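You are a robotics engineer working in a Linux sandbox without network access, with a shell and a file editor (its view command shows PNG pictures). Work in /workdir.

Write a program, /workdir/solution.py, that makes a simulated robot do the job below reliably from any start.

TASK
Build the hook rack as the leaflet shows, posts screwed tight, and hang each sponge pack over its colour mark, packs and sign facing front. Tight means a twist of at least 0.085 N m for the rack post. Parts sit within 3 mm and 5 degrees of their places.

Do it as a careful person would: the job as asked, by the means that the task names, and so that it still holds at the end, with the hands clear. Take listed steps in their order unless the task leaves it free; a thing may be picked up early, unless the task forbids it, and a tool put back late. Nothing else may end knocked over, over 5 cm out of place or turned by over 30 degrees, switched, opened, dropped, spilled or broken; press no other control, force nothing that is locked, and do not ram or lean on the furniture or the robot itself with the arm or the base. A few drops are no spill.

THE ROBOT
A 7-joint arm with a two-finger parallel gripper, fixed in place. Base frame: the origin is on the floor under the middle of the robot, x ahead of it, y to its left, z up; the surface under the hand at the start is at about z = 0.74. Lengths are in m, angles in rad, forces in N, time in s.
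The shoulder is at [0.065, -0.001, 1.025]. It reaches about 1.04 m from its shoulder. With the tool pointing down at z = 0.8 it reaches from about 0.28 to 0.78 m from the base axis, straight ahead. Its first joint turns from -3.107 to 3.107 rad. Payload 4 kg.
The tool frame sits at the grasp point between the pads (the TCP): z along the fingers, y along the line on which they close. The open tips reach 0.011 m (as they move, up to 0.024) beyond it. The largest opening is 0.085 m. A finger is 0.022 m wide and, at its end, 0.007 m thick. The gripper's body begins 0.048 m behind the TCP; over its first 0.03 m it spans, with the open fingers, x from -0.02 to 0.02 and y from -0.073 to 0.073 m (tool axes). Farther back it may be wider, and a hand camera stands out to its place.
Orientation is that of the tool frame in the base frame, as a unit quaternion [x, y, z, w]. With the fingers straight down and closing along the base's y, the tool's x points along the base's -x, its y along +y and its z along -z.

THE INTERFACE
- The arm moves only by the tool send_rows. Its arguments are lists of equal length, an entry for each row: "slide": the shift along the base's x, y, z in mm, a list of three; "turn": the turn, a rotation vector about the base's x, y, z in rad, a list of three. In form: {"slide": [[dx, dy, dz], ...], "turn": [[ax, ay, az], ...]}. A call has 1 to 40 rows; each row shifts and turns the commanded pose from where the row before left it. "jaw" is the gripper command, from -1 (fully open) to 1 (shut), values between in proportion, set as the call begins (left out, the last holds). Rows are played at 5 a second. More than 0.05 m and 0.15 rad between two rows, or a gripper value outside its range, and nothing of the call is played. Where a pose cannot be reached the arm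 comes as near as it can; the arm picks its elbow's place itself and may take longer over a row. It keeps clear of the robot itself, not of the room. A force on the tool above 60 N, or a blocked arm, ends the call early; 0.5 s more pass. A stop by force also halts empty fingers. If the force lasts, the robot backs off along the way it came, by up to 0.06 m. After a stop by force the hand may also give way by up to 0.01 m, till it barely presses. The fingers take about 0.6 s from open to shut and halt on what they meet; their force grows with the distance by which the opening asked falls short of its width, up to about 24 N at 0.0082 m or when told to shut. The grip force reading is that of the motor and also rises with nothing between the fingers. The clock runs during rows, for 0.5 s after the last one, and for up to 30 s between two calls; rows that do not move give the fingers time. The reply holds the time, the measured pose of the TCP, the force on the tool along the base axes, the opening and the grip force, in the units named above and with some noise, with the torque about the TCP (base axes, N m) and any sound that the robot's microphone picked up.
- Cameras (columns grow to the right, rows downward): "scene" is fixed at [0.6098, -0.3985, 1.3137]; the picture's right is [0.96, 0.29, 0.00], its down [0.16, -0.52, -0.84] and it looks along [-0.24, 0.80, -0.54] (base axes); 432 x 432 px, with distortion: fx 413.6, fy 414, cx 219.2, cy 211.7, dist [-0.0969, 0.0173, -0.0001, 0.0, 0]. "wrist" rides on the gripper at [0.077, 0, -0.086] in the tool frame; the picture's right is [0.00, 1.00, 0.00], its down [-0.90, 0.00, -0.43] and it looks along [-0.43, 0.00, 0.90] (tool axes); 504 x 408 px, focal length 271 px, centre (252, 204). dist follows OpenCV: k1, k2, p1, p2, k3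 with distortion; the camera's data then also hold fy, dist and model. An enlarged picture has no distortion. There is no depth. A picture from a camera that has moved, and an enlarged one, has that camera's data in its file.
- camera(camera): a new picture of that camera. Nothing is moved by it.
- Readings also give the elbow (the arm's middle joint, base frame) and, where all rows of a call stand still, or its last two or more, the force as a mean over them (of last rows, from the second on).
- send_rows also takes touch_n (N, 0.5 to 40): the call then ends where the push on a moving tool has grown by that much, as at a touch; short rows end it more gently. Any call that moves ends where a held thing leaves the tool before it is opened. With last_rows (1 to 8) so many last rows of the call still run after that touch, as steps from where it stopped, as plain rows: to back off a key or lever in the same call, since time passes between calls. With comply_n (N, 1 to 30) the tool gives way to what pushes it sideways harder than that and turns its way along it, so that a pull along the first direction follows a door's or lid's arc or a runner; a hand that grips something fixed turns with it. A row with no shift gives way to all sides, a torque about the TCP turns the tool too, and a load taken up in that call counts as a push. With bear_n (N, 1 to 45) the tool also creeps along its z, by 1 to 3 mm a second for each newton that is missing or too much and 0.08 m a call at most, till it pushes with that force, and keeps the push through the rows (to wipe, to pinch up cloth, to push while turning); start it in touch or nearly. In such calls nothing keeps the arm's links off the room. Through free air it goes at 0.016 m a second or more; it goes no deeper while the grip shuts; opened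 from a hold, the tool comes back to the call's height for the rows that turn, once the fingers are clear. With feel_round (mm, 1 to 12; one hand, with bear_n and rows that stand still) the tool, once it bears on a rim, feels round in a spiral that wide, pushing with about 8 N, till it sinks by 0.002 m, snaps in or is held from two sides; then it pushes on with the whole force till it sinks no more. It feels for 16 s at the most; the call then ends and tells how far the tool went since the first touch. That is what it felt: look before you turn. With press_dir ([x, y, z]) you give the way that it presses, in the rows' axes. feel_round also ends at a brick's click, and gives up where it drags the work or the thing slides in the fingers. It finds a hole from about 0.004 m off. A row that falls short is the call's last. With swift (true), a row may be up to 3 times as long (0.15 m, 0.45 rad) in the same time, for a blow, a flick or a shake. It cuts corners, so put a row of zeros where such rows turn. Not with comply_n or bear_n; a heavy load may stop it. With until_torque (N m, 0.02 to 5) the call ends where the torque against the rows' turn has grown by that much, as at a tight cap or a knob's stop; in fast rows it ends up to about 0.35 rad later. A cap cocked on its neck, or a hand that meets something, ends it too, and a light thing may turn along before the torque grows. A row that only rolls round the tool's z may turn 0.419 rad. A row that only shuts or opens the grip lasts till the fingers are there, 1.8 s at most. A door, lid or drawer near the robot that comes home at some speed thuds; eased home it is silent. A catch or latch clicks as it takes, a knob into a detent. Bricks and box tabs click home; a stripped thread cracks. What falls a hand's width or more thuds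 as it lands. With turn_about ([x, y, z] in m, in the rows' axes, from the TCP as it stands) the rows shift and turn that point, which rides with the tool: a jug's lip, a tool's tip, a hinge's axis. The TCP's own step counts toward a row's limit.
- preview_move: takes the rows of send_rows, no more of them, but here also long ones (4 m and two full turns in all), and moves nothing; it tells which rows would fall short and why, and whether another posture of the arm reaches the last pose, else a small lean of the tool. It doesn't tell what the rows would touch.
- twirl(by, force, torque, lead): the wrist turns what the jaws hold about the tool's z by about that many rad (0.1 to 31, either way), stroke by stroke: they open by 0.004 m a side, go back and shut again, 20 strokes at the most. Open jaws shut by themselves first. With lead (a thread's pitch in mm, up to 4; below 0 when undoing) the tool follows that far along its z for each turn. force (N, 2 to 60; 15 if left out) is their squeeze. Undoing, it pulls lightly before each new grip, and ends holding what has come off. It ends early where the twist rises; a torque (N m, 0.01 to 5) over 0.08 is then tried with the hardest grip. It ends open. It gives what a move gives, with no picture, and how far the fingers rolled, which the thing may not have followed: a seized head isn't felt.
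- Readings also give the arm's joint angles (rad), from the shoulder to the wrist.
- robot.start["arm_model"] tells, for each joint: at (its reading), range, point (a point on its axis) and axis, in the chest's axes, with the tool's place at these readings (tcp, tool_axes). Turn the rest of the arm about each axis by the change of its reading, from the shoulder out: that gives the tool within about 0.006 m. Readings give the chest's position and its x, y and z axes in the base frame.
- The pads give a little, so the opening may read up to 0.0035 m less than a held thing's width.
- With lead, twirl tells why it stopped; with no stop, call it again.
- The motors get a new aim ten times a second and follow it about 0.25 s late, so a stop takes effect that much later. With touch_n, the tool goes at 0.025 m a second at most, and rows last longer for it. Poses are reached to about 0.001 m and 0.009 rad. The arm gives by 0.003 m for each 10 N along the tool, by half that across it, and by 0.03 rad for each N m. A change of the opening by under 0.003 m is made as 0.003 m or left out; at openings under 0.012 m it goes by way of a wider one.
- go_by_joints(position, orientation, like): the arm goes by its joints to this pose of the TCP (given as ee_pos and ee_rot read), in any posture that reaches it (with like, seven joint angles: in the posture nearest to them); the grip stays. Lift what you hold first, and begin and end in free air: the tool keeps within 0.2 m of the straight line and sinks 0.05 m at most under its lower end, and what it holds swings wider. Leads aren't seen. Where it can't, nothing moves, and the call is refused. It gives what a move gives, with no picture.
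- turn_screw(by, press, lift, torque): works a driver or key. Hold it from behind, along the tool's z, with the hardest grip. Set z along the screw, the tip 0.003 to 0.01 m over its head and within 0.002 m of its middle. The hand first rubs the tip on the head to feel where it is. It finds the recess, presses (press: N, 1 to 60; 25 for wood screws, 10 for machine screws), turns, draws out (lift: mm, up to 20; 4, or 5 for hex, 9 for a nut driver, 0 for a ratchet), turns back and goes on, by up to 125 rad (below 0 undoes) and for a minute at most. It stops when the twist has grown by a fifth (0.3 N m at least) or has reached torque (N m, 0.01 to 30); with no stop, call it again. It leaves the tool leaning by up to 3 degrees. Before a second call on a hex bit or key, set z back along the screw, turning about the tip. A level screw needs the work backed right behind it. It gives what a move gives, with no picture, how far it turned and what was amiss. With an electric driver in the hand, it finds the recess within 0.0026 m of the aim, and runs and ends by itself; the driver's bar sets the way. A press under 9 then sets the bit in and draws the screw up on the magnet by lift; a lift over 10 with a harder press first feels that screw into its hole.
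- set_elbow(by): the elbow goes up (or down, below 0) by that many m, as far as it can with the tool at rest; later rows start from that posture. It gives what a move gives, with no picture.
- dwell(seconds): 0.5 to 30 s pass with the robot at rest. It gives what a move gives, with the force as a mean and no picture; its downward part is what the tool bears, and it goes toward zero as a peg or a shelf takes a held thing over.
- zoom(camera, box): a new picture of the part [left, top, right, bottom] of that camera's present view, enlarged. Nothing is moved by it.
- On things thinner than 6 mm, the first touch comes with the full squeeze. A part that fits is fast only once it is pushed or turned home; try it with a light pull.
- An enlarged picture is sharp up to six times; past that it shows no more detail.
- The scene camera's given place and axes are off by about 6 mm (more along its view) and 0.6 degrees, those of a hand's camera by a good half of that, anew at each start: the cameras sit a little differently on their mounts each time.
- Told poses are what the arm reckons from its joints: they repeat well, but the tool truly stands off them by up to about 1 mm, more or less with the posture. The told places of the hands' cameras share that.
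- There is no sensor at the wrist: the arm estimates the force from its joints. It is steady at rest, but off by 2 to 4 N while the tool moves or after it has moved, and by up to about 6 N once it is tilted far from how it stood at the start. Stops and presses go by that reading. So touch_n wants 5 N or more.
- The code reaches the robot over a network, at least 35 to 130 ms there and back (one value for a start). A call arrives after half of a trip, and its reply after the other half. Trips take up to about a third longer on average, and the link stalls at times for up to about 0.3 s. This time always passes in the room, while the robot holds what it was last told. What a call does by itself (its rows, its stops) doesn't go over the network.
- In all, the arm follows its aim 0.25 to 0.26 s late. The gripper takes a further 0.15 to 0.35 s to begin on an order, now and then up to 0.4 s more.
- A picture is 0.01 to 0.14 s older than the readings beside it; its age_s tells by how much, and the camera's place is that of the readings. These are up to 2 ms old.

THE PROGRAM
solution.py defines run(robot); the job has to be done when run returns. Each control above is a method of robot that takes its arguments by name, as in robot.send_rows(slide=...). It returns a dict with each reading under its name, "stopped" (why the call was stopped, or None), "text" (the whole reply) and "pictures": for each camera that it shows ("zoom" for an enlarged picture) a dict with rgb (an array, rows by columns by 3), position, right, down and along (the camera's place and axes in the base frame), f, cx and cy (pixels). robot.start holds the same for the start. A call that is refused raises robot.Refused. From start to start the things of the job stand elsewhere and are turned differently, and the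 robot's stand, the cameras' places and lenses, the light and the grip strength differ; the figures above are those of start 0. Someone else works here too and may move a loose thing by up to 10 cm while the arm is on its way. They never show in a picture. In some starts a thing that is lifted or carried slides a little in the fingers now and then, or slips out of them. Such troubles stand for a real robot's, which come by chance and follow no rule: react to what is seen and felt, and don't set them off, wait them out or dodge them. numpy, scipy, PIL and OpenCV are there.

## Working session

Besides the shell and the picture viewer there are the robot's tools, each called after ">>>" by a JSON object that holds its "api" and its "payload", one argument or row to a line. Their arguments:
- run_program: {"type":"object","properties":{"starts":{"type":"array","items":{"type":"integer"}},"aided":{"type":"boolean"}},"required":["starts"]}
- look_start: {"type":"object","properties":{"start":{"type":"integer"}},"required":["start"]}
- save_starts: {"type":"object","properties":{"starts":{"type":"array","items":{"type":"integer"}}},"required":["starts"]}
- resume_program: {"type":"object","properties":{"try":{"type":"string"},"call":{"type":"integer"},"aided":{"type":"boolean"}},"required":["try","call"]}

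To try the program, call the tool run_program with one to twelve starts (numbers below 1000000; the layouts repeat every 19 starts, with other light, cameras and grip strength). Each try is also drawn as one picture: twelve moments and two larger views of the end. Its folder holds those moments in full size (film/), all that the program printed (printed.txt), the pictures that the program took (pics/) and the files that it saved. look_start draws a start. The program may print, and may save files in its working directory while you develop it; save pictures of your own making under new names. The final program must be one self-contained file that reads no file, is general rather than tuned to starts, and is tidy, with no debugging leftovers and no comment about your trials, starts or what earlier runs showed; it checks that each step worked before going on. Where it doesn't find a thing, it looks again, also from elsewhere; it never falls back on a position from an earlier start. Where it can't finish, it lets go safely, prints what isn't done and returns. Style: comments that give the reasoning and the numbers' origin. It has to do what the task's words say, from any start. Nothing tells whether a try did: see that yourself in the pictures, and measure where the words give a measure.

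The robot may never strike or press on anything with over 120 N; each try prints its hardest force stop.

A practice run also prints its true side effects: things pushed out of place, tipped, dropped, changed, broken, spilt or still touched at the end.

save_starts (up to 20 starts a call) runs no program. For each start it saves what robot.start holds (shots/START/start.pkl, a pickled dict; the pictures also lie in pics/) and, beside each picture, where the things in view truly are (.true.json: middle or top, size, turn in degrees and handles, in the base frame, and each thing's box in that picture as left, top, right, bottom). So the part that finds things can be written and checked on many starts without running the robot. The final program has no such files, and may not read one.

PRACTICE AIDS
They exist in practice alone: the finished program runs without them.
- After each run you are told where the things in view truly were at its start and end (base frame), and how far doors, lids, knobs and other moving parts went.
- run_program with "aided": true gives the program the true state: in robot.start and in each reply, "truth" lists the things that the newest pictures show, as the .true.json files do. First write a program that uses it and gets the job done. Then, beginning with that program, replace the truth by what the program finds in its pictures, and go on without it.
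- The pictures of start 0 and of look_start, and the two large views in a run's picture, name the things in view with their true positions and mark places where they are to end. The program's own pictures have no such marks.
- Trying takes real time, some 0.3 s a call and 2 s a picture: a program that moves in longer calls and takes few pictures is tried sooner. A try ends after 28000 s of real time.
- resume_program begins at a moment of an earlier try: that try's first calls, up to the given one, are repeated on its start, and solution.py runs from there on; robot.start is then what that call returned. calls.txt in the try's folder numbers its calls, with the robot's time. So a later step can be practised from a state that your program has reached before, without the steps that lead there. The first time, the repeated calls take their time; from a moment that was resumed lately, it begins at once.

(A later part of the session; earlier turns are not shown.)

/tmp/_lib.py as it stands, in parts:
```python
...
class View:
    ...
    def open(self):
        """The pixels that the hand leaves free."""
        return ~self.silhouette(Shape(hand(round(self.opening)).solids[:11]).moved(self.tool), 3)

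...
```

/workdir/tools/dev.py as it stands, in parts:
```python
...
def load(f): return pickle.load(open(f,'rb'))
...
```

```bash
cd /workdir && cat src/b_shape.py src/c_models.py; cat tools/brief.sh tools/resume.sh tools/dev.py
```

```text
# ---------------------------------------------------------------- shapes

def box(xs, ys, zs):
    """A solid between the given limits: its pose, its half sizes, and whether it is round."""
    limits = np.sort(np.array([xs, ys, zs], float))
    return pose(limits.mean(1)), np.diff(limits)[:, 0] / 2, False


def rod(a, b, radius):
    """A cylinder from a to b. With a pair for the radius it is a beam of those half sizes."""
    a, b = np.array(a, float), np.array(b, float)
    along = unit(b - a)
    axes = frame(along, np.cross(along, X) if abs(along[0]) < 0.9 else Y)
    half = [*np.broadcast_to(radius, 2), np.linalg.norm(b - a) / 2]
    return pose((a + b) / 2, axes), np.array(half), np.isscalar(radius)


def line(*corners, step=2.5):
    """Samples of a chain of straight edges, as rows of place and direction."""
    rows = []
    for a, b in zip(np.array(corners, float), np.array(corners[1:], float)):
        n = max(1, round(np.linalg.norm(b - a) / step))
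        rows += [[*(a + (b - a) * (i + 0.5) / n), *unit(b - a)] for i in range(n)]
    return np.array(rows)


def circle(middle, radius, axis=Z, step=1.5):
    u, v, _ = frame(axis, Y if abs(axis[1]) < 0.9 else X).T
    a = np.linspace(0, 2 * np.pi, max(8, round(2 * np.pi * radius / step)), endpoint=False)[:, None]
    return np.hstack([middle + radius * (np.cos(a) * u + np.sin(a) * v),
                      np.cos(a) * v - np.sin(a) * u])


class Shape:
    """A union of boxes and cylinders, with further edges (holes, print) drawn on it."""

    def __init__(self, solids, drawn=(), step=2.5):
        self.solids, self.drawn, self.step = list(solids), list(drawn), step
        self.axes = np.array([s[0][:3, :3] for s in solids])
        self.middle = np.array([s[0][:3, 3] for s in solids])
        self.half = np.array([s[1] for s in solids])[:, None]
        self.round = np.array([s[2] for s in solids])[:, None]

    def moved(self, T):
        return Shape([(T @ P, half, is_round) for P, half, is_round in self.solids])

    def __add__(self, other):
        return Shape(self.solids + other.solids)

    def local(self, points):
        return (points - self.middle[:, None]) @ self.axes

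    def distance(self, points):
        """How far each point lies outside the shape (below 0: inside)."""
        p = np.abs(self.local(points))
        radial = np.hypot(p[..., 0], p[..., 1])
        p[..., 0] = np.where(self.round, radial, p[..., 0])
        p[..., 1] *= ~self.round
        p -= self.half
        outside = np.maximum(p, 0)
        deepest = np.maximum(np.maximum(p[..., 0], p[..., 1]), p[..., 2])
        return (np.sqrt(np.einsum("...i,...i", outside, outside)) + np.minimum(deepest, 0)).min(0)

    def hides(self, points, eye, grow):
        """Which points the shape, grown by that much, hides from the eye."""
        p = self.local(points)
        d = self.local(eye[None]) - p + 1e-9
        half = np.maximum(self.half + grow, 0.05)
        a, b = (-half - p) / d, (half - p) / d
        enter, leave = np.minimum(a, b).max(-1), np.maximum(a, b).min(-1)
        dd, pd = (d[..., :2] ** 2).sum(-1), (p[..., :2] * d[..., :2]).sum(-1)
        root = pd ** 2 - dd * ((p[..., :2] ** 2).sum(-1) - half[..., 0] ** 2)
        width = np.sqrt(np.maximum(root, 0))
        enter = np.where(self.round, np.maximum(enter, (-pd - width) / dd), enter)
        leave = np.where(self.round, np.minimum(leave, (-pd + width) / dd), leave)
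        return (np.maximum(enter, 0) < np.minimum(leave, 1)).any(0)

    @cached_property
    def corners(self):
        signs = np.array(list(itertools.product((-1, 1), repeat=3)))
        ring = np.array([[*heading(a)[:2], z] for a in np.arange(12) * np.pi / 6 for z in (-1, 1)])
        return np.vstack([apply(P, half * (ring if is_round else signs))
                          for P, half, is_round in self.solids])

    @cached_property
    def cloud(self):
        """Points over the surface, close enough that no finger fits between them."""
        clouds = []
        for P, half, is_round in self.solids:
            ticks = [np.linspace(-h, h, 2 + int(h / max(self.step, 2))) for h in half]
            p = np.stack(np.meshgrid(*ticks), -1).reshape(-1, 3)
            p = p[(np.abs(p) >= half - 1e-6).any(1)]
            if is_round:
                p[:, :2] *= half[0] / np.maximum(np.hypot(p[:, :1], p[:, 1:2]), half[0])
            clouds.append(apply(P, p))
        return np.vstack(clouds)

    @cached_property
    def creases(self):
        """The edges that don't depend on the viewpoint."""
        rows = []
        for P, half, is_round in self.solids:
            if is_round:
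                rows += [circle(apply(P, side * half * Z), half[0], P[:3, 2]) for side in (-1, 1)]
                continue
            for k, a, b in itertools.product(range(3), (-1, 1), (-1, 1)):
                ends = np.roll([[-1, a, b], [1, a, b]], k, axis=1) * half
                rows.append(line(*apply(P, ends), step=self.step))
        edges = np.vstack(rows)
        # Of eight points round a true edge two or six are inside; round a flat seam four are.
        u = unit(np.cross(edges[:, 3:], [0.31, 0.57, 0.76]))
        v = np.cross(edges[:, 3:], u)
        inside = sum(self.distance(edges[:, :3] + 0.2 * (np.cos(a) * u + np.sin(a) * v)) < 0
                     for a in np.arange(8) * np.pi / 4)
        return np.vstack([edges[(inside != 4) & (inside != 8)], *self.drawn])

    @cached_property
    def spines(self):
        """Samples along the cylinders' axes, as rows of place, direction and radius."""
        rows = [np.zeros((0, 7))]
        for P, half, is_round in self.solids:
            if is_round:
                axis = line(*apply(P, [-half * Z, half * Z]), step=min(self.step, 2.5))
                rows.append(np.column_stack([axis, np.full(len(axis), half[0])]))
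        return np.vstack(rows)

    def edges(self, eye):
        """The edges that show from a point, with the cylinders' outlines."""
        place, along, radius = self.spines[:, :3], self.spines[:, 3:6], self.spines[:, 6:]
        aside = unit(np.cross(along, place - eye)) * radius
        edges = np.vstack([self.creases, np.hstack([place + aside, along]),
                           np.hstack([place - aside, along])])
        return edges[~self.hides(edges[:, :3], eye, -0.2)]


# ---------------------------------------------------------------- the parts and the hand
# Sizes were measured in rectified close-ups. Each part's frame has z up and y to the back, as
# the part sits in the finished rack, and its origin in the middle of the face that it rests on.

PLATE = 12.0                        # thickness of the base
STUDS = ((-125, 35), (125, 35))     # M8, 10 mm high
MARKS = (-70, 0, 70)                # x of the colour marks, and of the notches above them
MARK_Y, MARK_RADIUS = -35, 12.9
SHOULDER, POST_HEIGHT = 120.0, 157.0
BAR_HEIGHT, NOTCH_FLOOR = 18.0, 15.0
ROD_Z, BEND_Y, HOOK_TIP = -13.9, -54.3, (0, -63.1, -8.1)
RAIL = 40.0                         # height of the rail on which the hooks wait in their holder
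HOLE_Z = 74.0                       # the 10 mm hole in a pack's tab


def rings(height):
    solids = [rod((x, 0, 0), (x, 0, height), 8.7) for x, _ in STUDS]
    return solids, [circle((x, 0, z), 4.5, step=1) for x, _ in STUDS for z in (0, height)]


def bar_shape():
    solids, drawn = rings(BAR_HEIGHT)
    solids.append(box((-117, 117), (-3, 3), (0, NOTCH_FLOOR)))
    limits = [-117, *[x + side * 11.7 for x in MARKS for side in (-1, 1)], 117]
    solids += [box(xs, (-3, 3), (NOTCH_FLOOR, BAR_HEIGHT)) for xs in zip(limits[::2], limits[1::2])]
    drawn += [line((x + side * 8.6, -3, NOTCH_FLOOR), (x + side * 8.6, 3, NOTCH_FLOOR), step=1)
              for x in MARKS for side in (-1, 1)]
    return Shape(solids, drawn, step=3)


BASE = Shape([box((-145, 145), (-60, 60), (0, PLATE))]
             + [rod((x, y, PLATE), (x, y, PLATE + 9), 3.9) for x, y in STUDS],
             [circle((x, MARK_Y, PLATE + 0.2), MARK_RADIUS, step=2) for x in MARKS], step=6)
POST = Shape([rod((0, 0, 0), (0, 0, 14), 15), rod((0, 0, 14), (0, 0, SHOULDER), 7),
              rod((0, 0, SHOULDER), (0, 0, 153), 4), rod((0, 0, 153), (0, 0, POST_HEIGHT), 2.5)])
BAR = bar_shape()
SIGN = Shape(rings(18)[0] + [box((-117.7, 117.7), (-2, 2), (4, 51.8))], rings(18)[1], step=4)
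HOOK = Shape([box((-8, 8), (-6.3, 6.3), (0, 3)), box((-8, 8), (-6.3, -3.3), (-19, 0)),
              box((-8, 8), (3.3, 6.3), (-19, 0)), rod((0, -6.3, ROD_Z), (0, BEND_Y, ROD_Z), 1.75),
              rod((0, BEND_Y, ROD_Z), HOOK_TIP, 1.75)], step=1.5)
# A pack is 44 x 30 mm, but its rounded edges show 0.4 mm further in.
PACK = Shape([box((-21.6, 21.6), (-14.6, 14.6), (0, 59.7)), box((-17.7, 17.7), (-0.75, 0.75), (59.7, 90))],
             [circle((0, y, HOLE_Z), 5, Y, step=1.2) for y in (-0.75, 0.75)])
HOLDER = Shape([box((-65, 65), (-35, 20), (0, 12)), box((-65, 65), (-3, 3), (12, RAIL))], step=4)
LEAFLET = Shape([rod((0, 0, 0), (0, 192, 265), (210, 1))], step=6)
LEAFLET_FOOT = Shape([rod((0, 0, 0), (0, 58, 80), (210, 1))], step=6)  # what pictures of the table show of it


def fingertip(opening):
    """How far the tips reach beyond the TCP: 11 mm when open, more as the 57.5 mm links swing in."""
    return np.sqrt(57.5 ** 2 - (opening / 2 - 5.7) ** 2) - 33.0


def pads(opening):
    tip = fingertip(opening)
    return [box((-11, 11), (side * opening / 2, side * (opening / 2 + 7)), (tip - 37.5, tip))
            for side in (-1, 1)]


@lru_cache(None)
def hand(opening):
    """The gripper, its cameras and the wrist in the tool frame, sized from scene pictures."""
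    tip, y = fingertip(opening), opening / 2
    solids = pads(opening)
    for s in (-1, 1):
        solids += [box((-7, 7), (s * y, s * (y + 13)), (tip - 37.5, tip - 8)),
                   rod((0, s * (y + 8), tip - 40), (0, s * (y + 25), tip - 52), (14, 7)),
                   rod((0, s * (y + 7.5), tip - 45), (0, s * 13, -77), (20, 6.5)),
                   rod((0, s * (y + 25), tip - 52), (0, s * (54 + y / 4), -68 - y / 2), (14, 8))]
    return Shape(solids + [box((-20, 20), (-38, 38), (-80, -48)),
                           box((-20, 20), (-60, 60), (-98, -70)),
                           rod((0, 0, -90), (0, 0, -200), 39),
                           rod((0, 0, -200), (0, 0, -360), 46),
                           box((-56, -30), (-16, 16), (-120, -82)),
                           box((35, 98), (-18, 18), (-125, -82)),
                           box((35, 75), (-46, 46), (-165, -138))])

#!/bin/bash
# brief.sh RUN : troubles, injections and the worst checks of each start
for d in /workdir/runs/$1_*; do echo "== $(basename $d)"; grep -E "TROUBLE|INJECT|flipped|missed|Error|TRUE" $d/log.txt | sed "/TRUE/!s/^\(.\{100\}\).*/\1/"
grep CHECK $d/log.txt | sed 's/.*CHECK //' | awk '{n=$1; if($2!~/^\[/) n=substr($1,1,1) $2; printf "%s %s/%s ", n, $(NF-2), $(NF-1)} END{print ""}'; done
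#!/bin/bash
# resume.sh run snap
cd /workdir; bash tools/build.sh >/dev/null
python3 - "$1" "$2" <<'P'
import sys,base64,zlib,pickle
b=open(f'runs/{sys.argv[1]}/snap{sys.argv[2]}.pkl','rb').read()
s=open('solution.py').read().replace('RESUME=None','RESUME='+repr(base64.b64encode(zlib.compress(b))))
open('solution.py','w').write(s); print('call',pickle.loads(b)['n'],len(s))
P
import sys,os,glob,pickle,json,time
sys.path.insert(0,'/workdir/tools')
_src=''.join(open(f).read() for f in sorted(glob.glob('/workdir/src/[a-y]_*.py')))
open('/tmp/_lib.py','w').write(_src)
exec(compile(_src,'/tmp/_lib.py','exec'))
from mont import mont
np.set_printoptions(precision=2,suppress=True,linewidth=170)
def load(f): return pickle.load(open(f,'rb'))
def draw(view,items,scale=1,others=None,im=None):
    im=np.ascontiguousarray(view.rgb[:,:,::-1].astype(np.uint8)) if im is None else im
    im=cv2.resize(im,None,fx=scale,fy=scale,interpolation=cv2.INTER_CUBIC)
    for it in items:
        e=view.edges(it[0],it[1],others)
        for q in view.project(apply(it[1],e[:,:3]))[0]:
            cv2.circle(im,tuple(int(round(((c+.5)*scale-.5)*16)) for c in q),12,it[2] if len(it)>2 else (0,0,255),-1,cv2.LINE_AA,4)
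    return im
def desc(T):
    return f"{T[:3,3]} yaw {bearing(T[:3,0])/DEG:.2f} z{T[:3,2].round(3)}"
def dataset(s,run='006'):
    d=load(f'/workdir/runs/{run}_start{s}/data.pkl')
    V={}
    for v in d['views']:
        w=View(v['pic'],tool=v['tool'],opening=v['opening']); V.setdefault(v['tag'],[]).append(w)
    tr={}
    for t in d['start']['truth']+[t for v in d['views'] for t in (v['truth'] or [])]: tr[(t['name'],tuple(t['centre']))]=t
    return V,list(tr.values())
STARTS=(14,0,1,3,5,6,16,17,18)
def kept(run,n):
    d=load(f'/workdir/runs/{run}/v{n:04d}.pkl'); p=dict(d['pic'],rgb=cv2.imdecode(d['jpg'],1))
    return View(p,d['mount'],d['tool'],d['opening'])
def views_of(run,lo,hi,big=None):
    out=[]
    for f in sorted(glob.glob(f'/workdir/runs/{run}/v*.pkl')):
        n=int(f[-8:-4])
        if lo<=n<=hi:
            v=kept(run,n); v.n=n
            if big is None or (v.rgb.shape[1]>600)==big: out.append(v)
    return out
def crop(v,p,r=70,size=400,items=()):
    q=v.project(np.array(p,float))[0].round().astype(int); k=size/(2*r)
    im=np.pad(v.rgb[:,:,::-1].astype(np.uint8),((600,600),(600,600),(0,0)))
    q=np.clip(q,-500,1100)
    im=cv2.resize(im[q[1]+600-r:q[1]+600+r,q[0]+600-r:q[0]+600+r],(size,size),interpolation=cv2.INTER_CUBIC)
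    for it in items:
        for u in v.project(apply(it[1],v.edges(it[0],it[1])[:,:3]))[0]:
            cv2.circle(im,tuple(int(round(((c+.5)*k-.5)*16)) for c in u-q+r),10,it[2] if len(it)>2 else (0,0,255),-1,cv2.LINE_AA,4)
    return im
```

```bash
cd /workdir && grep -nE "SNAP|TROUBLE|missed|flipped|elbow|stopped|plan" runs/017_start17/log.txt | cut -c1-230 | tail -50; python3 -c "
import pickle,numpy as np
d=pickle.load(open('shots/0/start.pkl','rb')) if __import__('os').path.exists('shots/0/start.pkl') else None
print(d['arm_model'])
"
```

```text
49:[151] stopped [616.2 352.6 877. ] [-1.3  1.3  1.4] 13.700000000000001 stopped in row 12: the force on the tool changed by as much as was asked; the commanded po None
53:[154] twirl 523.2 3.9 1.9909730247187154 [0.24, 0.22, -0.07] fingers rolled: 11.345; strokes: 7; stopped: the twist at the wrist rose to the torque asked for
56:[163] SNAP 2 0 time 536.4
58:[169] plan bar True 0.7 (6, 22, array([ 0.,  0., -1.]), array([400.46,  -0.  ,   0.46,   1.46]), array([657.45,  -0.  ,   1.31,  -1.29]))
69:[193] SNAP 3 0 time 594.9
71:[199] plan hook True 0.53 (12.6, 28.6, array([ 0.,  0., -1.]), array([527.3 ,  -0.01,   0.75,  -1.19]), array([638.32,  -0.  ,   1.26,  -1.47]))
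82:[222] SNAP 4 0 time 644.2
84:[228] plan hook True 0.49 (12.6, 28.6, array([ 0.,  0., -1.]), array([545.76,  -0.03,   0.79,  -1.09]), array([648.86,  -0.  ,   1.29,  -1.36]))
95:[251] SNAP 5 0 time 692.0
97:[257] plan hook True inf None
98:[257] plan hook False inf None
99:[257] plan hook False 2.33 (12.6, 28.6, array([-0.87,  0.  , -0.5 ]), array([422.74,   1.12,   0.57,   0.58]), array([531.54,  -0.46,   1.09,  -0.86]))
106:[278] plan hook True inf None
107:[278] plan hook False 3.14 (12.6, 28.6, array([-0.71,  0.  , -0.71]), array([554.61,  -0.61,   1.27,   2.46]), array([474.65,  -1.25,   0.84,  -0.5 ]))
108:[281] elbow 2.2 [0.26, 1.236, -0.922, 1.344, 0.204, 1.262, 1.812] [0.579, 1.026, -0.208, 1.361, -0.419, 1.319, 2.302] [0.1 0.1 0.4]
114:[300] elbow 2.0 [1.34, 0.457, 0.778, 2.077, -0.504, 0.59, 0.257] [0.908, 0.38, 0.19, 2.063, -0.019, 0.52, -0.223] [ 0.1 -0.1  0.1]
116:[302] plan hook True 0.6 (12.6, 28.6, array([ 0.,  0., -1.]), array([525.19,   0.  ,   0.67,   1.09]), array([666.77,  -0.  ,   1.35,   1.89]))
127:[325] SNAP 6 0 time 856.2
129:[331] plan pack True 0.06 (44, 60, array([ 0.,  0., -1.]), array([551.6 ,  -0.  ,   0.88,  -0.2 ]), array([596.65,  -0.  ,   1.09,   0.11]))
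140:[354] SNAP 7 0 time 901.8
142:[360] plan pack True 0.18 (44, 60, array([ 0.,  0., -1.]), array([610.92,  -0.  ,   1.03,  -0.67]), array([607.43,  -0.  ,   1.11,   0.23]))
153:[383] SNAP 8 0 time 947.6
155:[391] elbow 0.9 [0.571, 0.759, -2.033, 2.374, 0.983, 1.384, -1.773] [0.572, 0.761, -2.03, 2.37, 0.981, 1.386, -1.77] [-0.1  0.1 -0.1]
156:[392] missed [  1.97  19.96 -13.44] [-0.    0.03 -0.  ] [0.59, 0.778, -2.051, 2.37, 0.977, 1.417, -1.794]
157:[392] TROUBLE the arm fell short of a pose
158:[393] SNAP 8 1 time 964.6
159:[395] elbow 3.3 [0.644, 0.977, -1.838, 2.327, 1.229, 1.391, -1.77] [0.92, 0.175, -0.813, 2.332, 0.518, 0.503, -0.878] [-0.1  0.   0.2]
160:[399] elbow 0.9 [0.091, 0.192, -0.895, 2.33, 0.169, 0.447, 0.168] [0.089, 0.192, -0.895, 2.33, 0.169, 0.447, 0.168] [0.  0.1 0.1]
162:[403] elbow 0.8 [0.202, -0.597, -0.89, 2.381, -0.553, 0.911, 0.517] [0.202, -0.597, -0.89, 2.381, -0.552, 0.911, 0.517] [ 0.  -0.1 -0.1]
163:[404] missed [18.32  3.    0.29] [-0.    0.01 -0.  ] [0.202, -0.597, -0.89, 2.381, -0.552, 0.911, 0.517]
164:[404] TROUBLE the arm fell short of a pose
165:[405] SNAP 8 2 time 980.6
166:[407] elbow 1.0 [0.164, -0.613, -0.908, 2.377, -0.581, 0.925, 0.552] [0.202, -0.583, -0.909, 2.377, -0.546, 0.895, 0.497] [ 0.1  0.  -0.1]
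167:[408] missed [  7.17 -68.1   50.93] [ 0.   -0.08  0.02] [0.201, -0.511, -0.986, 2.375, -0.518, 0.82, 0.422]
168:[408] TROUBLE the arm fell short of a pose
169:[409] SNAP 8 3 time 985.5
170:[411] elbow 1.1 [0.236, -0.501, -0.967, 2.349, -0.492, 0.845, 0.38] [0.236, -0.503, -0.965, 2.351, -0.494, 0.845, 0.38] [ 0.  -0.2  0. ]
171:[412] missed [  2.27 -30.2   26.93] [-0.   -0.03  0.01] [0.003, -0.258, -1.395, 2.346, -0.33, 0.595, 0.106]
172:[412] TROUBLE the arm fell short of a pose
173:[413] SNAP 8 4 time 993.4
174:[418] elbow 0.9 [0.197, 0.173, -0.768, 2.327, 0.084, 0.447, 0.251] [0.197, 0.173, -0.768, 2.327, 0.084, 0.447, 0.251] [0. 0. 0.]
176:[422] elbow 0.9 [0.014, 0.41, -2.183, 2.386, 0.754, 1.035, -1.332] [0.014, 0.412, -2.182, 2.384, 0.754, 1.035, -1.328] [0.3 0.2 0.1]
177:[423] missed [10.26  1.06 -0.45] [0. 0. 0.] [0.014, 0.412, -2.182, 2.384, 0.754, 1.035, -1.33]
178:[423] TROUBLE the arm fell short of a pose
179:[424] SNAP 8 5 time 1012.3
180:[424] flipped [-0.009, 0.501, -2.403, 2.257, 0.667, 1.304, -1.347]
181:[426] TROUBLE it found no way there; nothing moved
182:[426] SNAP 99 6 time 1013.0
183:[426] flipped [-0.009, 0.501, -2.403, 2.257, 0.667, 1.304, -1.347]
186:    SNAP(job,99); REPORT(job)
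{'at': [1.34565, 0.34645, -0.03386, 1.505, 0.01047, 1.2898, 1.75929], 'range': [[-3.05433, 3.05433], [-2.19911, 2.19911], [-3.05433, 3.05433], [0.03491, 2.53073], [-3.05433, 3.05433], [-2.04204, 2.04204], [-3.05433, 3.05433]], 'point': [[0.06, 0.0, -0.1284], [0.0652, -0.0012, 0.0], [0.0874, 0.067, 0.1979], [0.0971, 0.1378, 0.3958], [0.1286, 0.3358, 0.3382], [0.1477, 0.4358, 0.3089], [0.1473, 0.4359, 0.1415]], 'axis': [[0.0, 0.0, 1.0], [-0.9748, 0.2232, 0.0], [-0.0758, -0.3309, -0.9406], [-0.9813, 0.192, 0.0115], [-0.1814, -0.9437, 0.2767], [-0.9819, 0.1892, 0.0015], [0.0013, -0.0008, 1.0]], 'slides': [False, False, False, False, False, False, False], 'tcp': [0.1471, 0.436, -0.0006], 'tool_axes': [[-1.0, 0.0017, 0.0013], [0.0017, 1.0, 0.0008], [-0.0013, 0.0008, -1.0]]}
```

```bash
cd /workdir && cat src/d_vision.py src/e_find.py
```

```text
# ---------------------------------------------------------------- measuring in pictures

class View:
    """A picture with its camera's pose, and the hand that stood in its way."""

    def __init__(self, picture, mount=np.eye(4), tool=None, opening=85):
        self.rgb = np.asarray(picture["rgb"], np.uint8)
        self.told = pose(1000 * np.array(picture["position"]),
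                         frame(np.array(picture["along"]), np.array(picture["down"])))
        self.focal = picture["f"]
        self.centre = np.array([picture["cx"], picture["cy"]]) - 0.5
        self.tool, self.opening, self.blurs = tool, opening, {}
        self.remount(mount)

    def remount(self, mount):
        self.camera = self.told @ mount
        self.eye = self.camera[:3, 3]

    def narrowed(self, columns):
        """The same view with fewer pixels."""
        scale = columns / self.rgb.shape[1]
        cx, cy = (self.centre + 0.5) * scale
        picture = dict(rgb=cv2.resize(self.rgb, None, fx=scale, fy=scale, interpolation=cv2.INTER_AREA),
                       position=self.eye / 1000, down=self.camera[:3, 1], along=self.camera[:3, 2],
                       f=self.focal * scale, cx=cx, cy=cy)
        return View(picture, tool=self.tool, opening=self.opening)

    def project(self, points):
        """Pixels, and depths along the view."""
        p = (points - self.eye) @ self.camera[:3, :3]
        depth = np.maximum(p[..., 2], 1.0)
        return self.centre + self.focal * p[..., :2] / depth[..., None], depth

    def contains(self, points, border=3):
        pixels, _ = self.project(points)
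        return ((pixels > border) & (pixels < np.array(self.rgb.shape[1::-1]) - 1 - border)).all(-1)

    def rays(self, pixels=None):
        if pixels is None:
            pixels = np.dstack(np.meshgrid(*map(np.arange, self.rgb.shape[1::-1])))
        rays = np.concatenate([(pixels - self.centre) / self.focal, np.ones_like(pixels[..., :1])], -1)
        return unit(rays) @ self.camera[:3, :3].T

    def on_plane(self, pixels, height):
        rays = self.rays(pixels)
        return self.eye + rays * (height - self.eye[2]) / np.minimum(rays[..., 2:], -1e-3)

    def silhouette(self, shape, grow=0):
        """The pixels that a shape covers, with a rim of so many more."""
        mask = np.zeros(self.rgb.shape[:2], np.uint8)
        for solid in shape.solids:
            pixels, depth = self.project(Shape([solid]).corners)
            if depth.min() > 1:
                cv2.fillConvexPoly(mask, cv2.convexHull(np.int32(np.clip(pixels.round(), -9999, 9999))), 1)
        return cv2.dilate(mask, np.ones((2 * grow + 1,) * 2)) > 0

    @cached_property
    def open(self):
        """The pixels that the hand leaves free."""
        return ~self.silhouette(Shape(hand(round(self.opening)).solids[:11]).moved(self.tool), 3)

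    def colours(self, points, blur=0.0):
        """The colours at a two-dimensional array of points; blur is in pixels."""
        level = int(np.clip(np.round(np.log2(max(blur, 0.1) / 0.7)), -1, 3))
        if level not in self.blurs:
            self.blurs[level] = cv2.GaussianBlur(self.rgb, (0, 0), 0.7 * 2.0 ** level)
        pixels = self.project(points)[0].astype(np.float32)
        return np.float32(cv2.remap(self.blurs[level], pixels, None, cv2.INTER_LINEAR,
                                    borderMode=cv2.BORDER_REPLICATE))

    def shows(self, points, others=None):
        """Which points lie in the picture with neither the hand nor the other things before them."""
        seen = self.contains(points)
        if self.tool is not None and seen.any():
            back = inv(self.tool)
            fingers = Shape(hand(round(self.opening)).solids[:12])
            seen[seen] = ~fingers.hides(apply(back, points[seen]), apply(back, self.eye), 1.0)
        if others is not None and seen.any():
            seen[seen] = ~others.hides(points[seen], self.eye, -0.3)
        return seen

    def edges(self, shape, T, others=None):
        """A shape's edges that show here, in the shape's own frame."""
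        edges = shape.edges(apply(inv(T), self.eye))
        points = apply(T, edges[:, :3])
        side_on = np.linalg.norm(np.cross(edges[:, 3:] @ T[:3, :3].T, unit(points - self.eye)), axis=1)
        return edges[self.shows(points, others) & (side_on > 0.2)]

    def seek(self, edges, T, reach):
        """Look across each edge, within reach, for the picture's own edge.

        Gives the points, the directions searched, the offsets found, and their weights (0 to 1).
        """
        points, along = apply(T, edges[:, :3]), edges[:, 3:] @ T[:3, :3].T
        across = unit(np.cross(along, points - self.eye))
        pixel = np.median(self.project(points)[1]) / self.focal
        reach = max(reach, 1.5 * pixel)
        offsets = np.linspace(-1.4, 1.4, 15) * reach
        step = offsets[1] - offsets[0]
        grid = points[:, None] + offsets[:, None] * across[:, None]
        # Three lines side by side average the grain away.
        profile = sum(self.colours(grid + side * max(step, pixel) * along[:, None], 0.6 * step / pixel)
                      for side in (-1.5, 0, 1.5)) / 3
        slope = np.linalg.norm(profile[:, 2:] - profile[:, :-2], axis=2) * max(1, 0.7 * pixel / step)
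        left, mid, right = slope[:, :-2], slope[:, 1:-1], slope[:, 2:]
        peak = (mid >= left) & (mid > right)
        where = offsets[2:-2] + step * (right - left) / np.maximum(4 * mid - 2 * left - 2 * right, 1e-6) * peak
        # Faint edges of shiny parts must count nearly as much as their glaring highlights.
        merit = peak * mid ** 2 / (mid ** 2 + EDGE_CONTRAST ** 2) * np.exp(-(where / reach) ** 2)
        best = np.arange(len(points)), merit.argmax(1)
        return points, across, where[best], merit[best]


EDGE_CONTRAST = 10.0  # grey levels; grain stays under about a third of it


def stitch(a, b, c, d):
    """Four quarters (top row first) as one picture. Each has its own exposure, which the seams reveal."""
    seams = [(a[:, -1], b[:, 0]), (c[:, -1], d[:, 0]), (a[-1], c[0]), (b[-1], d[0])]
    steps = [np.median(np.log((q.sum(1) + 1.0) / (p.sum(1) + 1.0))) for p, q in seams]
    gains = np.exp(np.linalg.pinv([[1, -1, 0, 0], [0, 0, 1, -1], [1, 0, -1, 0], [0, 1, 0, -1]]) @ steps)
    a, b, c, d = (gain * tile for gain, tile in zip(gains, (a, b, c, d)))
    return np.uint8(np.clip(np.vstack([np.hstack([a, b]), np.hstack([c, d])]).round(), 0, 255))


def twist_rows(points, across, about):
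    """How offsets across edges change with a small shift and a small turn about a point."""
    return np.hstack([across, np.cross(points - about, across)])


def nudge(twist, about):
    return pose(twist[:3]) @ turn(twist[3:], about)


def fit(shape, T, views, slack, reaches=(4, 2, 1, 0.5), others=None, axes=np.eye(3), about=None):
    """Refine a pose on the edges in the views.

    slack tells how far the pose may be off: three shifts in mm and three turns in degrees, along
    the given axes, about the given point. Gives the pose and the share of edges that matched.
    """
    about = apply(T, shape.corners.mean(0)) if about is None else about
    scale = np.kron(np.eye(2), axes) * np.array(slack) * [1, 1, 1, DEG, DEG, DEG]
    start, state = T, np.zeros(6)
    for reach in reaches:
        seen = [(view, view.edges(shape, T, others)) for view in views]
        seen = [(view, edges) for view, edges in seen if len(edges) > 5]
        if not seen:
            return T, 0.0
        for _ in range(3):
            points, across, offset, weight = map(np.concatenate, zip(*[v.seek(e, T, reach) for v, e in seen]))
            rows = twist_rows(points, across, about + (scale @ state)[:3]) @ scale
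            # Neighbouring samples err alike, so each counts as if it were off by the whole reach.
            weighted = rows.T * weight / max(reach, 0.7) ** 2
            state += np.linalg.solve(weighted @ rows + np.eye(6), weighted @ offset - state)
            T = nudge(scale @ state, about) @ start
    return T, match(shape, T, views, others)


def best_fit(shape, guesses, *arguments, jolts=0):
    """The best fit from several guesses. The first is the likeliest, so the others must beat it clearly.

    Highlights and shadows run beside the true edges and may catch a fit; jolts of 3 mm shake it free.
    """
    fits = [fit(shape, T, *arguments) for T in guesses]
    T, score = fits[np.argmax([score + 0.03 * (i == 0) for i, (_, score) in enumerate(fits)])]
    size = np.repeat([3, 6 / np.ptp(shape.corners, axis=0).max()], 3)
    for jolt in np.random.default_rng(0).normal(size=(jolts, 6)) * size:
        other, better = fit(shape, nudge(jolt, apply(T, shape.corners.mean(0))) @ T, *arguments)
        if better > score + 0.015:
            T, score = other, better
    return T, score


def match(shape, T, views, others=None):
    """The share of a shape's edges that the views confirm, in place and in direction."""
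    total, count = 0.0, 15
    for view in views:
        edges = view.edges(shape, T, others)
        if len(edges) > 5:
            points, across, offset, weight = view.seek(edges, T, 0.7)
            pixel = np.median(view.project(points)[1]) / view.focal
            ways = np.stack([across, np.cross(across, unit(points - view.eye))], 1) * max(pixel, 0.3)
            points = (points + offset[:, None] * across)[:, None]
            slope = ((view.colours(points + ways, 0.7) - view.colours(points - ways, 0.7)) ** 2).sum(2)
            total += weight @ ((slope[:, 0] - slope[:, 1]) / (slope.sum(1) + 1))
            count += len(edges)
    return total / count

def find_base(view):
    """The base's pose, from its three marks: round spots on a pale ground, in a row."""
    pale = cv2.GaussianBlur(view.rgb.min(2), (0, 0), 0.7)
    spots = []
    for level in np.percentile(pale, 99) * np.linspace(0.9, 0.5, 5):
        for outline in cv2.findContours(np.uint8(pale < level), cv2.RETR_LIST, cv2.CHAIN_APPROX_NONE)[0]:
            rim = view.on_plane(outline[:, 0].astype(float), TABLE + PLATE)
            middle = rim.mean(0)
            radii = np.linalg.norm(rim - middle, axis=1)
            if (abs(radii.mean() - MARK_RADIUS) < 2.5 and radii.std() < 1.2
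                    and all(np.linalg.norm(middle - spot) > 10 for spot in spots)):
                spots.append(middle)
    found = [(None, 0.35)]
    for a, b, c in itertools.permutations(spots, 3):
        if abs(np.linalg.norm(c - a) - np.ptp(MARKS)) < 8 and np.linalg.norm(a + c - 2 * b) < 6:
            guess = pose(b - PLATE * Z) @ turn(Z * bearing(c - a)) @ shift(y=-MARK_Y)
            found.append(fit(BASE, guess, [view], (5, 5, 8, 0.5, 0.5, 2), (5, 3, 1.5)))
    return max(found, key=lambda f: f[1])[0]


def calibrate(views, fingers, base):
    """Find how the camera truly sits, and the base's pose.

    The views show the base from all round. Only its marks are used: a glaring plate looks larger
    than it is, but a spot keeps its middle. The view of the fingers ties the result to the pads.
    Gives the mount, the base's pose, and the share of edges that matched.
    """
    tip = fingertip(fingers.opening)
    outline = np.vstack([line((11, y, tip - 3), (-11, y, tip - 3), step=1) + [0, 0, 3, 0, 0, 0]
                         for y in np.array([-0.5, 0.5]) * fingers.opening]
                        + [line((-11, y, tip - 4), (-11, y, tip - 30), step=1)
                           for y in np.array([-0.5, 0.5]) * fingers.opening])
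    # The mount is off by some 4 mm and 0.4 degrees; the base lies level on the table.
    scale = np.array([4, 4, 4, *[0.4 * DEG] * 3, 10, 10, 1, 0.1 * DEG, 0.1 * DEG, 3 * DEG])
    start, state = pose((*base[:2, 3], TABLE)) @ turn(Z * bearing(base[:3, 0])), np.zeros(12)
    for reach in np.repeat((9, 6, 4, 2, 1, 0.5, 0.5), 3):
        twist = scale * state
        mount, base = nudge(twist[:6], np.zeros(3)), nudge(twist[6:], start[:3, 3]) @ start
        rows, offsets, weights = [], [], []
        for view in [*views, fingers]:
            view.remount(mount)
            on_base = view is not fingers
            points, across, offset, weight = (view.seek(np.vstack(BASE.drawn), base, reach) if on_base
                                              else view.seek(outline, view.tool, max(reach, 1)))
            by_mount = -twist_rows(points, across, view.eye) @ np.kron(np.eye(2), view.camera[:3, :3])
            rows.append(np.hstack([by_mount, on_base * twist_rows(points, across, base[:3, 3])]) * scale)
            offsets.append(offset)
            # The pads' edges can only be told apart once the marks have come close.
            weights.append(weight * (view.shows(points) if on_base else 2 * (reach <= 2)))
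        rows, offsets, weights = map(np.concatenate, (rows, offsets, weights))
        weighted = rows.T * weights / max(reach, 1) ** 2
        state += np.linalg.solve(weighted @ rows + np.eye(12), weighted @ offsets - state)
    return mount, base, match(BASE, base, views)


class Field:
    """What several views show above a patch of the table, as grids of level slices."""

    def __init__(self, views, middle, half, table_colour, step=2.5):
        """middle is a pose on the table and half the patch's extent along its x and y."""
        self.fine, self.middle, self.step = views, middle, step
        self.views = [view.narrowed(504) for view in views]  # a plain picture is finer than the grid
        ticks = [np.arange(-h, h, step) for h in half]
        self.grid = apply(middle, np.stack([*np.meshgrid(*ticks, indexing="ij"),
                                            np.zeros([len(t) for t in ticks])], -1)).astype(np.float32)
        self.bare = [self.bare_table(view, table_colour) for view in self.views]
        self.features = [self.describe(*each) for each in zip(self.fine, self.views, self.bare)]

    @staticmethod
    def bare_table(view, colour):
        """Shade and glare change the table's brightness, but hardly its hue."""
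        ratio = (cv2.GaussianBlur(view.rgb, (0, 0), 0.7) + 1.0) / colour
        light = ratio.mean(2)
        alike = (np.abs(np.log(ratio / light[..., None])) < 0.13).all(2)
        # The camera sets its exposure anew for each picture.
        usual = light[alike & view.open & (light > 0.6) & (light < 1.6)]
        light /= np.median(usual) if len(usual) else 1
        return alike & (light > 0.72) & (light < 1.45)

    def describe(self, fine, view, bare):
        """For each pixel: its edge (six numbers), whether it is bare table, whether it is of use.

        The edge is held as tt' - nn', where t runs along it and n across. With a direction d,
        d'(tt' - nn')d is then 1 for an edge along d, -1 for one across it, 0 on average for clutter.
        """
        rgb = cv2.GaussianBlur(np.float32(fine.rgb), (0, 0), 0.6)
        gx, gy = (cv2.Sobel(rgb, cv2.CV_32F, *order, scale=0.25) for order in ((1, 0), (0, 1)))
        cos, sin = (gx * gx - gy * gy).sum(2), (2 * gx * gy).sum(2)
        limit = np.hypot(cos, sin) + (1.5 * EDGE_CONTRAST) ** 2
        cos, sin = (cv2.resize(part / limit, bare.shape[::-1], interpolation=cv2.INTER_AREA) for part in (cos, sin))
        weight, angle = np.hypot(cos, sin), np.arctan2(sin, cos)[..., None] / 2
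        rays = view.rays()
        n = unit(np.cross(rays, np.cos(angle) * view.camera[:3, 1] - np.sin(angle) * view.camera[:3, 0]))
        features = np.dstack([weight[..., None] * (pairs(np.cross(rays, n)) - pairs(n)), bare, np.ones_like(bare)])
        pixel = (view.eye[2] - TABLE) / view.focal
        return cv2.GaussianBlur(np.float32(features * view.open[..., None]), (0, 0), 0.6 * self.step / pixel)

    def explain(self, shape, T, flat=False):
        """Take a known thing out of the search. Of a flat one, which may carry others, only the edges."""
        for view, features, bare in zip(self.views, self.features, self.bare):
            covered = view.silhouette(shape.moved(T), 2)
            bare |= covered
            features[covered, 6] = 0.5 * features[covered, 7]
            if flat:
                covered = np.zeros(covered.shape, np.uint8)
                for pixel in view.project(apply(T, Shape(shape.solids, shape.drawn, 2).creases[:, :3]))[0]:
                    cv2.circle(covered, np.int32(np.clip(pixel.round(), -9, 999)), 3, 1, -1)
            features[covered > 0, :6] = 0

    def ignore_wider(self, width):
        """Take all that is wider than this out of the search, so that a small part stands out."""
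        for view, features, bare in zip(self.views, self.features, self.bare):
            pixels = int(width * view.focal / (view.eye[2] - TABLE)) | 1
            disc = cv2.getStructuringElement(cv2.MORPH_ELLIPSE, (pixels, pixels))
            wide = cv2.morphologyEx(np.uint8(~bare), cv2.MORPH_OPEN, disc)
            wide = cv2.dilate(wide, np.ones((pixels // 3 | 1,) * 2)) > 0
            features[wide, :6], features[wide, 6] = 0, 0.5 * features[wide, 7]

    def gather(self, images, height):
        """The sum of one image of each view, as they lie on the level at that height."""
        grid = self.grid + np.float32(height * Z)
        return sum(cv2.remap(image, view.project(grid)[0].astype(np.float32), None, cv2.INTER_LINEAR)
                   for view, image in zip(self.views, images))

    def responses(self):
        """A function that tells, in percent, how well the views bear out a wanted feature all over a level."""

        @lru_cache(32)
        def level(height):
            total = self.gather(self.features, height)
            return np.int8(100 * total[..., :7] / (total[..., 7:] + 0.7))

        @lru_cache(500)
        def response(height, *quarters):
            return np.int8((np.float32(level(height)) @ np.float32(np.array(quarters) / 4)).clip(-127, 127))

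        return lambda height, wanted: response(3 * round(height / 3), *np.round(4 * wanted))

    def search(self, shape, rest, count, period=2 * np.pi):
        """The likeliest poses of a shape that lies in a rest pose, anywhere, turned by up to period.

        Its edges should show, its body should hide the table, and the table should show round it.
        """
        rest = shift(*-apply(rest, shape.corners).mean(0)[:2]) @ rest
        pick = np.random.default_rng(0).choice
        eyes = apply(inv(rest), [130 * heading(a) + 400 * Z for a in np.arange(4) * np.pi / 2 + 0.6])
        edges = pick(np.vstack([shape.edges(eye) for eye in eyes]), 120)
        body = apply(rest, pick(shape.cloud, 300))
        around = (body + 22 * unit(np.random.default_rng(0).normal(size=body.shape) * [1, 1, 0])) * [1, 1, 0]
        around = around[np.linalg.norm((around[:, None] - body)[..., :2], axis=2).min(1) > 12]
        points = np.vstack([apply(rest, edges[:, :3]), body[:20], pick(around, 20)])
        radius = np.linalg.norm(points[:, :2], axis=1).max()
        rim = int(radius / self.step) + 2
        rows, columns = self.grid.shape[:2]
        best, best_yaw = np.full((rows, columns), -np.inf, np.float32), np.zeros((rows, columns))
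        response = self.responses()
        for yaw in np.linspace(0, period, 1 + int(period * radius / (1.7 * self.step)), endpoint=False):
            R = turn(Z * yaw)[:3, :3]
            wanted = np.zeros((len(points), 7))
            wanted[:120, :6] = pairs(edges[:, 3:] @ (self.middle[:3, :3] @ R @ rest[:3, :3]).T) * [1, 1, 1, 2, 2, 2]
            wanted[120:, 6] = np.repeat([-1, 1], 20)
            total = np.zeros((rows + 2 * rim, columns + 2 * rim), np.int16)
            for (i, j, _), p, w in zip(rim - np.round(points @ R.T / self.step).astype(int), points, wanted):
                total[i:i + rows, j:j + columns] += response(p[2], w)
            total = total[rim:-rim, rim:-rim]
            best_yaw[total > best] = yaw
            best = np.maximum(best, total)
        peaks = np.argwhere(best == cv2.dilate(best, np.ones((5, 5))))
        peaks = sorted(map(tuple, peaks), key=lambda cell: -best[cell])[:count]
        return [pose(self.grid[cell], self.middle[:3, :3]) @ turn(Z * best_yaw[cell]) @ rest for cell in peaks]

    def clutter(self):
        """Points on whatever else stands on the table: where hardly a view sees through to its top."""
        masks = [np.float32(np.dstack([bare & view.open, view.open])) for view, bare in zip(self.views, self.bare)]
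        points, solid = [], np.ones(self.grid.shape[:2], np.uint8)
        for height in np.arange(0, CLUTTER_HEIGHT, 8):
            through, seen = np.moveaxis(self.gather(masks, height), 2, 0)
            solid = cv2.morphologyEx(solid & (through <= 0.2 * seen), cv2.MORPH_OPEN, np.ones((5, 5)))
            points.append(self.grid[::3, ::3][solid[::3, ::3] > 0] + (height + 8) * Z)
        return np.vstack(points)


CLUTTER_HEIGHT = 95  # the boxes and bottles round the work are all lower


def pairs(v):
    return v[..., [0, 1, 2, 0, 0, 1]] * v[..., [0, 1, 2, 1, 2, 2]]


def table_colour(views, base):
    """The colour that most of the ground round the base has."""
    ring = apply(base, [[(175, 90, 0) * heading(a) for a in np.linspace(0, 2 * np.pi, 90)]])
    return np.median(np.vstack([view.colours(ring, 1)[0][view.shows(ring[0])] for view in views]), axis=0)
```

```bash
cd /workdir && grep -hE "slipped|left the|doesn't lie" runs/*/log.txt | cut -c1-150 | sort | uniq -c | sort -rn | head -30; ls runs | tr '\n' ' '; grep -hE "short|pushed" runs/017_start{5,6,1}/log.txt | cut -c1-70
```

```text
      1 [431] stopped [456.8 194.3 957.6] [ 0.5  0.1 -1.1] 0.0 stopped in row 8: the held thing left the tool; the commanded pose is now the measured one None
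      1 [431] TROUBLE the arm stopped: stopped in row 8: the held thing left the tool; the commanded pose is now the measured one
      1 [209] stopped [298.3 238.1 799.4] [ 0.4 -0.5 -1.9] 0.0 stopped in row 7: the held thing left the tool; the commanded pose is now the measured one None
      1 [209] TROUBLE the arm stopped: stopped in row 7: the held thing left the tool; the commanded pose is now the measured one
      1 [113] stopped [519.3 419.7 856.1] [-0.8 -0.7 -2.6] 0.0 stopped in row 31: the held thing left the tool; the commanded pose is now the measured on None
      1 [113] TROUBLE the arm stopped: stopped in row 31: the held thing left the tool; the commanded pose is now the measured one
      1 [109] stopped [557.2 275.5 923. ] [-0.1 -0.4  0.2] 0.0 stopped in row 14: the held thing left the tool; the commanded pose is now the measured on None
      1 [109] TROUBLE the arm stopped: stopped in row 14: the held thing left the tool; the commanded pose is now the measured one
006_start0 006_start1 006_start14 006_start16 006_start17 006_start18 006_start3 006_start5 006_start6 013_start0 013_start1 013_start3 013_start5 014_start14 014_start16 014_start3 015_start0 015_start14 015_start3 016_start0 016_start1 016_start16 016_start17 016_start5 017_start0 017_start1 017_start16 017_start17 017_start5 017_start6 [103] short 5.59 4.34 [ 0.6 -0.3  1. ]
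[134] short 6.76 4.5 [ 0.4 -1.1  1.5]
[165] short 2.82 2.15 [ 0.  -0.1  3.1]
[194] short 0.38 0.6 [ 0.  -1.2  1.9]
[223] short 0.6 0.56 [-0.3 -0.1  1.5]
[252] short 0.55 0.56 [ 0.1 -0.4  1.6]
[281] short 0.67 0.7 [ 0.1 -0.8  1.1]
[310] short 0.72 0.65 [-0.6 -1.   0.8]
[339] short 0.77 0.77 [-2.  -0.8  2.4]
[370] short 3.14 3.23 [-1.6 -0.3  4.7]
[120] short 3.01 1.91 [ 0.1 -0.3  2.1]
[202] short 5.38 4.1 [-0.2  0.4  2.2]
[233] short 1.17 1.34 [1.5 1.7 1.4]
[262] short 0.62 0.53 [0.  0.2 1. ]
[291] short 0.96 0.94 [0.8 0.6 1.6]
[320] short 0.91 0.92 [0.8 1.  1.3]
[351] short 1.02 0.68 [0.6 0.1 2. ]
[380] short 0.45 0.57 [0.9 0.  1.2]
[409] short 1.54 1.72 [-0.1 -0.6  0.5]
[439] short 0.61 1.4 [-1.1  0.8  4.8]
[75] short 4.17 2.08 [-0.6  0.   0.1]
[151] short 3.7 1.66 [-0.3  0.2  0.2]
[182] short 0.77 0.96 [-0.7 -0.1  2. ]
[211] short 0.34 0.34 [-0.5  0.1 -0.6]
[240] short 0.51 0.57 [ 1.5 -1.   0.2]
[269] short 0.73 0.57 [-0.3  0.7 -0.6]
[299] short 0.87 1.12 [ 0.1  0.3 -0.1]
[329] short 1.06 0.66 [1.1 0.2 0.1]
[357] short 0.84 0.68 [ 0.8 -1.6 -0.1]
[386] short 31.48 31.72 [ 3.   1.4 -1. ]
[391] short 33.14 33.01 [ 1.8  0.7 -1.1]
[396] short 30.65 31.23 [ 2.8  3.  -1.9]
[401] short 24.11 29.03 [-0.8  1.3 -0.3]
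[406] short 1.19 1.24 [0.4 1.4 0.3]
[464] short 3.22 2.92 [-0.7 -0.6  4.6]
```

```bash
cd /workdir && sed -n '/SNAP 9 0/,$p' runs/017_start1/log.txt | cut -c1-170 | head -60
```

```text
(no output)
```

```bash
cd /workdir && for s in 1 5 6; do grep -c . runs/017_start$s/log.txt; done; sed -n '/SNAP 9 0/,$p' runs/017_start1/log.txt | head -5; grep -n "31.48" runs/017_start*/log.txt; f=$(grep -l "31.48" runs/017_start*/log.txt); sed -n '/SNAP 9/,$p' $f | cut -c1-150 | head -50
```

```text
215
162
196
runs/017_start1/log.txt:157:[386] short 31.48 31.72 [ 3.   1.4 -1. ]
[415] SNAP 9 1 time 952.5
[421] close sign [430.9 226.5 739.7] yaw 129.8 z[ 0.   -0.01  1.  ] 0.78 [ 0.03 -0.39  0.07]
[421] plan sign True 0.57 (4, 20, array([ 0.,  0., -1.]), array([448.05,  -0.01,   0.61,  -1.32]), array([578.74,   0.  ,   1.17,   1.56]))
[424] hover 15 [430.5 226.7 739.6] yaw -50.3 z[ 0.   -0.01  1.  ] 0.77
[426] hover 0 [430.2 226.7 739.6] yaw -50.1 z[ 0. -0.  1.] 0.73
[428] closed 3.9 27.3 [ 0.4  0.9 -0.5]
[430] hold [-0.48  0.03 -0.48] [ 0.19 -0.31  0.13] 0.74
[431] stopped [456.8 194.3 957.6] [ 0.5  0.1 -1.1] 0.0 stopped in row 8: the held thing left the tool; the commanded pose is now the measured one None
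[431] TROUBLE the arm stopped: stopped in row 8: the held thing left the tool; the commanded pose is now the measured one
[433] SNAP 9 2 time 984.0
[440] close sign [457.7 194.8 740. ] yaw 0.1 z[0.   0.01 1.  ] 0.01 [1.03 0.62 0.01]
[440] stock holder615,21,760:0.60 sign436,223,766:0.80
[449] close sign [435.3 222.7 739.7] yaw 130.0 z[-0. -0.  1.] 0.81 [-0.27 -0.02 -0.26]
[449] plan sign True 0.57 (4, 20, array([ 0.,  0., -1.]), array([450.1 ,  -0.  ,   0.61,  -1.31]), array([578.74,   0.  ,   1.17,   1.56]))
[452] hover 15 [435.1 223.3 739.7] yaw -50.0 z[-0. -0.  1.] 0.78
[454] hover 0 [434.7 223.  739.7] yaw -49.7 z[ 0. -0.  1.] 0.76
[456] closed 3.9 27.8 [0.2 0.5 0.7]
[458] hold [-0.08  0.11 -1.  ] [0.04 1.63 0.21] 0.76
[461] hold [-0.09  0.19 -1.18] [-0.1   2.13  0.25] 0.8
[462] rack [ 0.12 -0.07 -0.19] -0.28 0.64
[464] hold [-0.06 -0.04 -1.08] [0.04 1.79 0.18] 0.77
[464] short 3.22 2.92 [-0.7 -0.6  4.6]
[473] rack [0.05 0.14 0.08] 0.17 0.63
[473] CHECK sign [-0.3  -0.05  1.05] [ 1.33 -0.06 -0.09] 1.1 0.85 1050.8
[479] rack [0.06 0.32 0.18] -0.01 0.57
[479] CHECK sign [-0.23 -0.08  0.63] [ 1.36  0.02 -0.05] 0.7 0.83 1059.1
[479] CHECK right pack [-0.69  2.49  0.1 ] [0.98 0.02 0.57] 2.6 0.61 1059.1
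[479] CHECK middle pack [-0.86  0.41  0.33] [ 0.29  0.21 -0.87] 1.0 0.55 1059.1
[479] CHECK left pack [-0.35  0.96  0.08] [ 0.44 -0.03  1.21] 1.0 0.57 1059.1
[479] CHECK right hook [-0.57 -0.   -0.45] [ 1.84 -0.38  0.23] 0.7 0.5 1059.1
[479] CHECK middle hook [-0.79 -0.01 -0.75] [2.04 0.24 0.22] 1.1 0.49 1059.1
[479] CHECK left hook [-0.06 -0.01 -0.58] [2.17 0.09 0.58] 0.6 0.49 1059.1
[479] CHECK bar [-0.07  0.1   0.57] [ 0.99 -0.06  0.05] 0.6 0.65 1059.1
[479] CHECK right post [0.26 0.44 2.09] [-0.26  0.2  -2.63] 2.2 0.6 1059.1
[479] CHECK left post [0.11 0.5  2.59] [-0.06 -0.09  3.44] 2.6 0.62 1059.1
[479] SNAP 99 2 time 1059.1
[481] TRUE bar[0,34,141]y-180t1 hook[0,5,136]y0t5 hook[70,6,136]y0t5 hook[-70,5,136]y0t5 pack[-70,1,98]y1t1 pack[-1,1,98]y-1t1 pack[70,2,98]y1t1 sign[
```

```bash
cd /workdir && sed -n 146,186p runs/017_start1/log.txt | cut -c1-170
```

```text
[366] SNAP 8 1 time 856.6
[372] close pack [236.1 344.5 740.5] yaw 175.8 z[-0. -0.  1.] 0.83 [ 0.32 -0.9   0.53]
[372] plan pack True 1.22 (44, 60, array([ 0.,  0., -1.]), array([398.3 ,  -0.  ,   0.57,  -2.74]), array([587.67,   0.  ,   1.06,  -0.06]))
[375] hover 15 [235.8 344.8 740.6] yaw -4.1 z[0. 0. 1.] 0.69
[377] hover 0 [235.7 344.7 740.7] yaw -4.2 z[0. 0. 1.] 0.69
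[379] closed 43.2 9.3 [ 0.4  0.8 -0.9]
[381] hold [-0.45  0.02  0.47] [-0.12  0.35  0.02] 0.71
[383] hold [-0.33  0.13  0.97] [-0.2   0.42  0.07] 0.79
[384] rack [-0.02  0.49  0.06] -0.08 0.75
[385] stopped [523.6 381.4 872.6] [ 3.   1.4 -1. ] 43.2 stopped in row 18: the force on the tool changed by as much as was asked; the commanded po None
[386] hold [-0.66 -0.08  0.88] [-0.13  0.53  0.14] 0.75
[386] short 31.48 31.72 [ 3.   1.4 -1. ]
[388] hold [-0.42 -0.02  0.72] [-0.1   0.44  0.14] 0.78
[389] rack [0.03 0.09 0.06] 0.16 0.76
[390] stopped [523.6 381.4 872.4] [ 1.8  0.7 -1.1] 43.2 stopped in row 17: the force on the tool changed by as much as was asked; the commanded po None
[391] hold [-0.4  -0.06  0.88] [-0.09  0.4   0.14] 0.76
[391] short 33.14 33.01 [ 1.8  0.7 -1.1]
[393] hold [-0.54 -0.1   0.59] [-0.04  0.41  0.09] 0.78
[394] rack [0.11 0.19 0.08] -0.08 0.79
[395] stopped [523.3 381.2 871.2] [ 2.8  3.  -1.9] 43.2 stopped in row 20: the force on the tool changed by as much as was asked; the commanded po None
[396] hold [-0.24  0.15  0.93] [-0.19 -0.21  0.15] 0.77
[396] short 30.65 31.23 [ 2.8  3.  -1.9]
[398] hold [-0.21  0.06  0.84] [-0.04 -0.33  0.14] 0.75
[399] rack [-0.23 -0.07  0.03] -0.02 0.77
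[400] stopped [518.8 379.6 869.9] [-0.8  1.3 -0.3] 43.2 stopped in row 21: the force on the tool changed by as much as was asked; the commanded po None
[401] hold [ 0.55 -0.05  1.01] [ 0.14 -4.37  0.05] 0.73
[401] short 24.11 29.03 [-0.8  1.3 -0.3]
[403] hold [0.92 0.3  0.71] [ 0.11 -4.63  0.12] 0.74
[404] rack [-0.03 -0.26  0.  ] 0.05 0.72
[406] hold [0.89 0.35 0.64] [ 0.18 -4.45  0.15] 0.74
[406] short 1.19 1.24 [0.4 1.4 0.3]
[415] rack [-0.04 -0.81 -0.11] 0.08 0.58
[415] CHECK right pack [-0.77  1.95  0.9 ] [0.25 0.33 0.15] 2.3 0.72 952.5
[415] SNAP 9 1 time 952.5
[421] close sign [430.9 226.5 739.7] yaw 129.8 z[ 0.   -0.01  1.  ] 0.78 [ 0.03 -0.39  0.07]
[421] plan sign True 0.57 (4, 20, array([ 0.,  0., -1.]), array([448.05,  -0.01,   0.61,  -1.32]), array([578.74,   0.  ,   1.17,   1.56]))
[424] hover 15 [430.5 226.7 739.6] yaw -50.3 z[ 0.   -0.01  1.  ] 0.77
[426] hover 0 [430.2 226.7 739.6] yaw -50.1 z[ 0. -0.  1.] 0.73
[428] closed 3.9 27.3 [ 0.4  0.9 -0.5]
[430] hold [-0.48  0.03 -0.48] [ 0.19 -0.31  0.13] 0.74
[431] stopped [456.8 194.3 957.6] [ 0.5  0.1 -1.1] 0.0 stopped in row 8: the held thing left the tool; the commanded pose is now the measured one None
```

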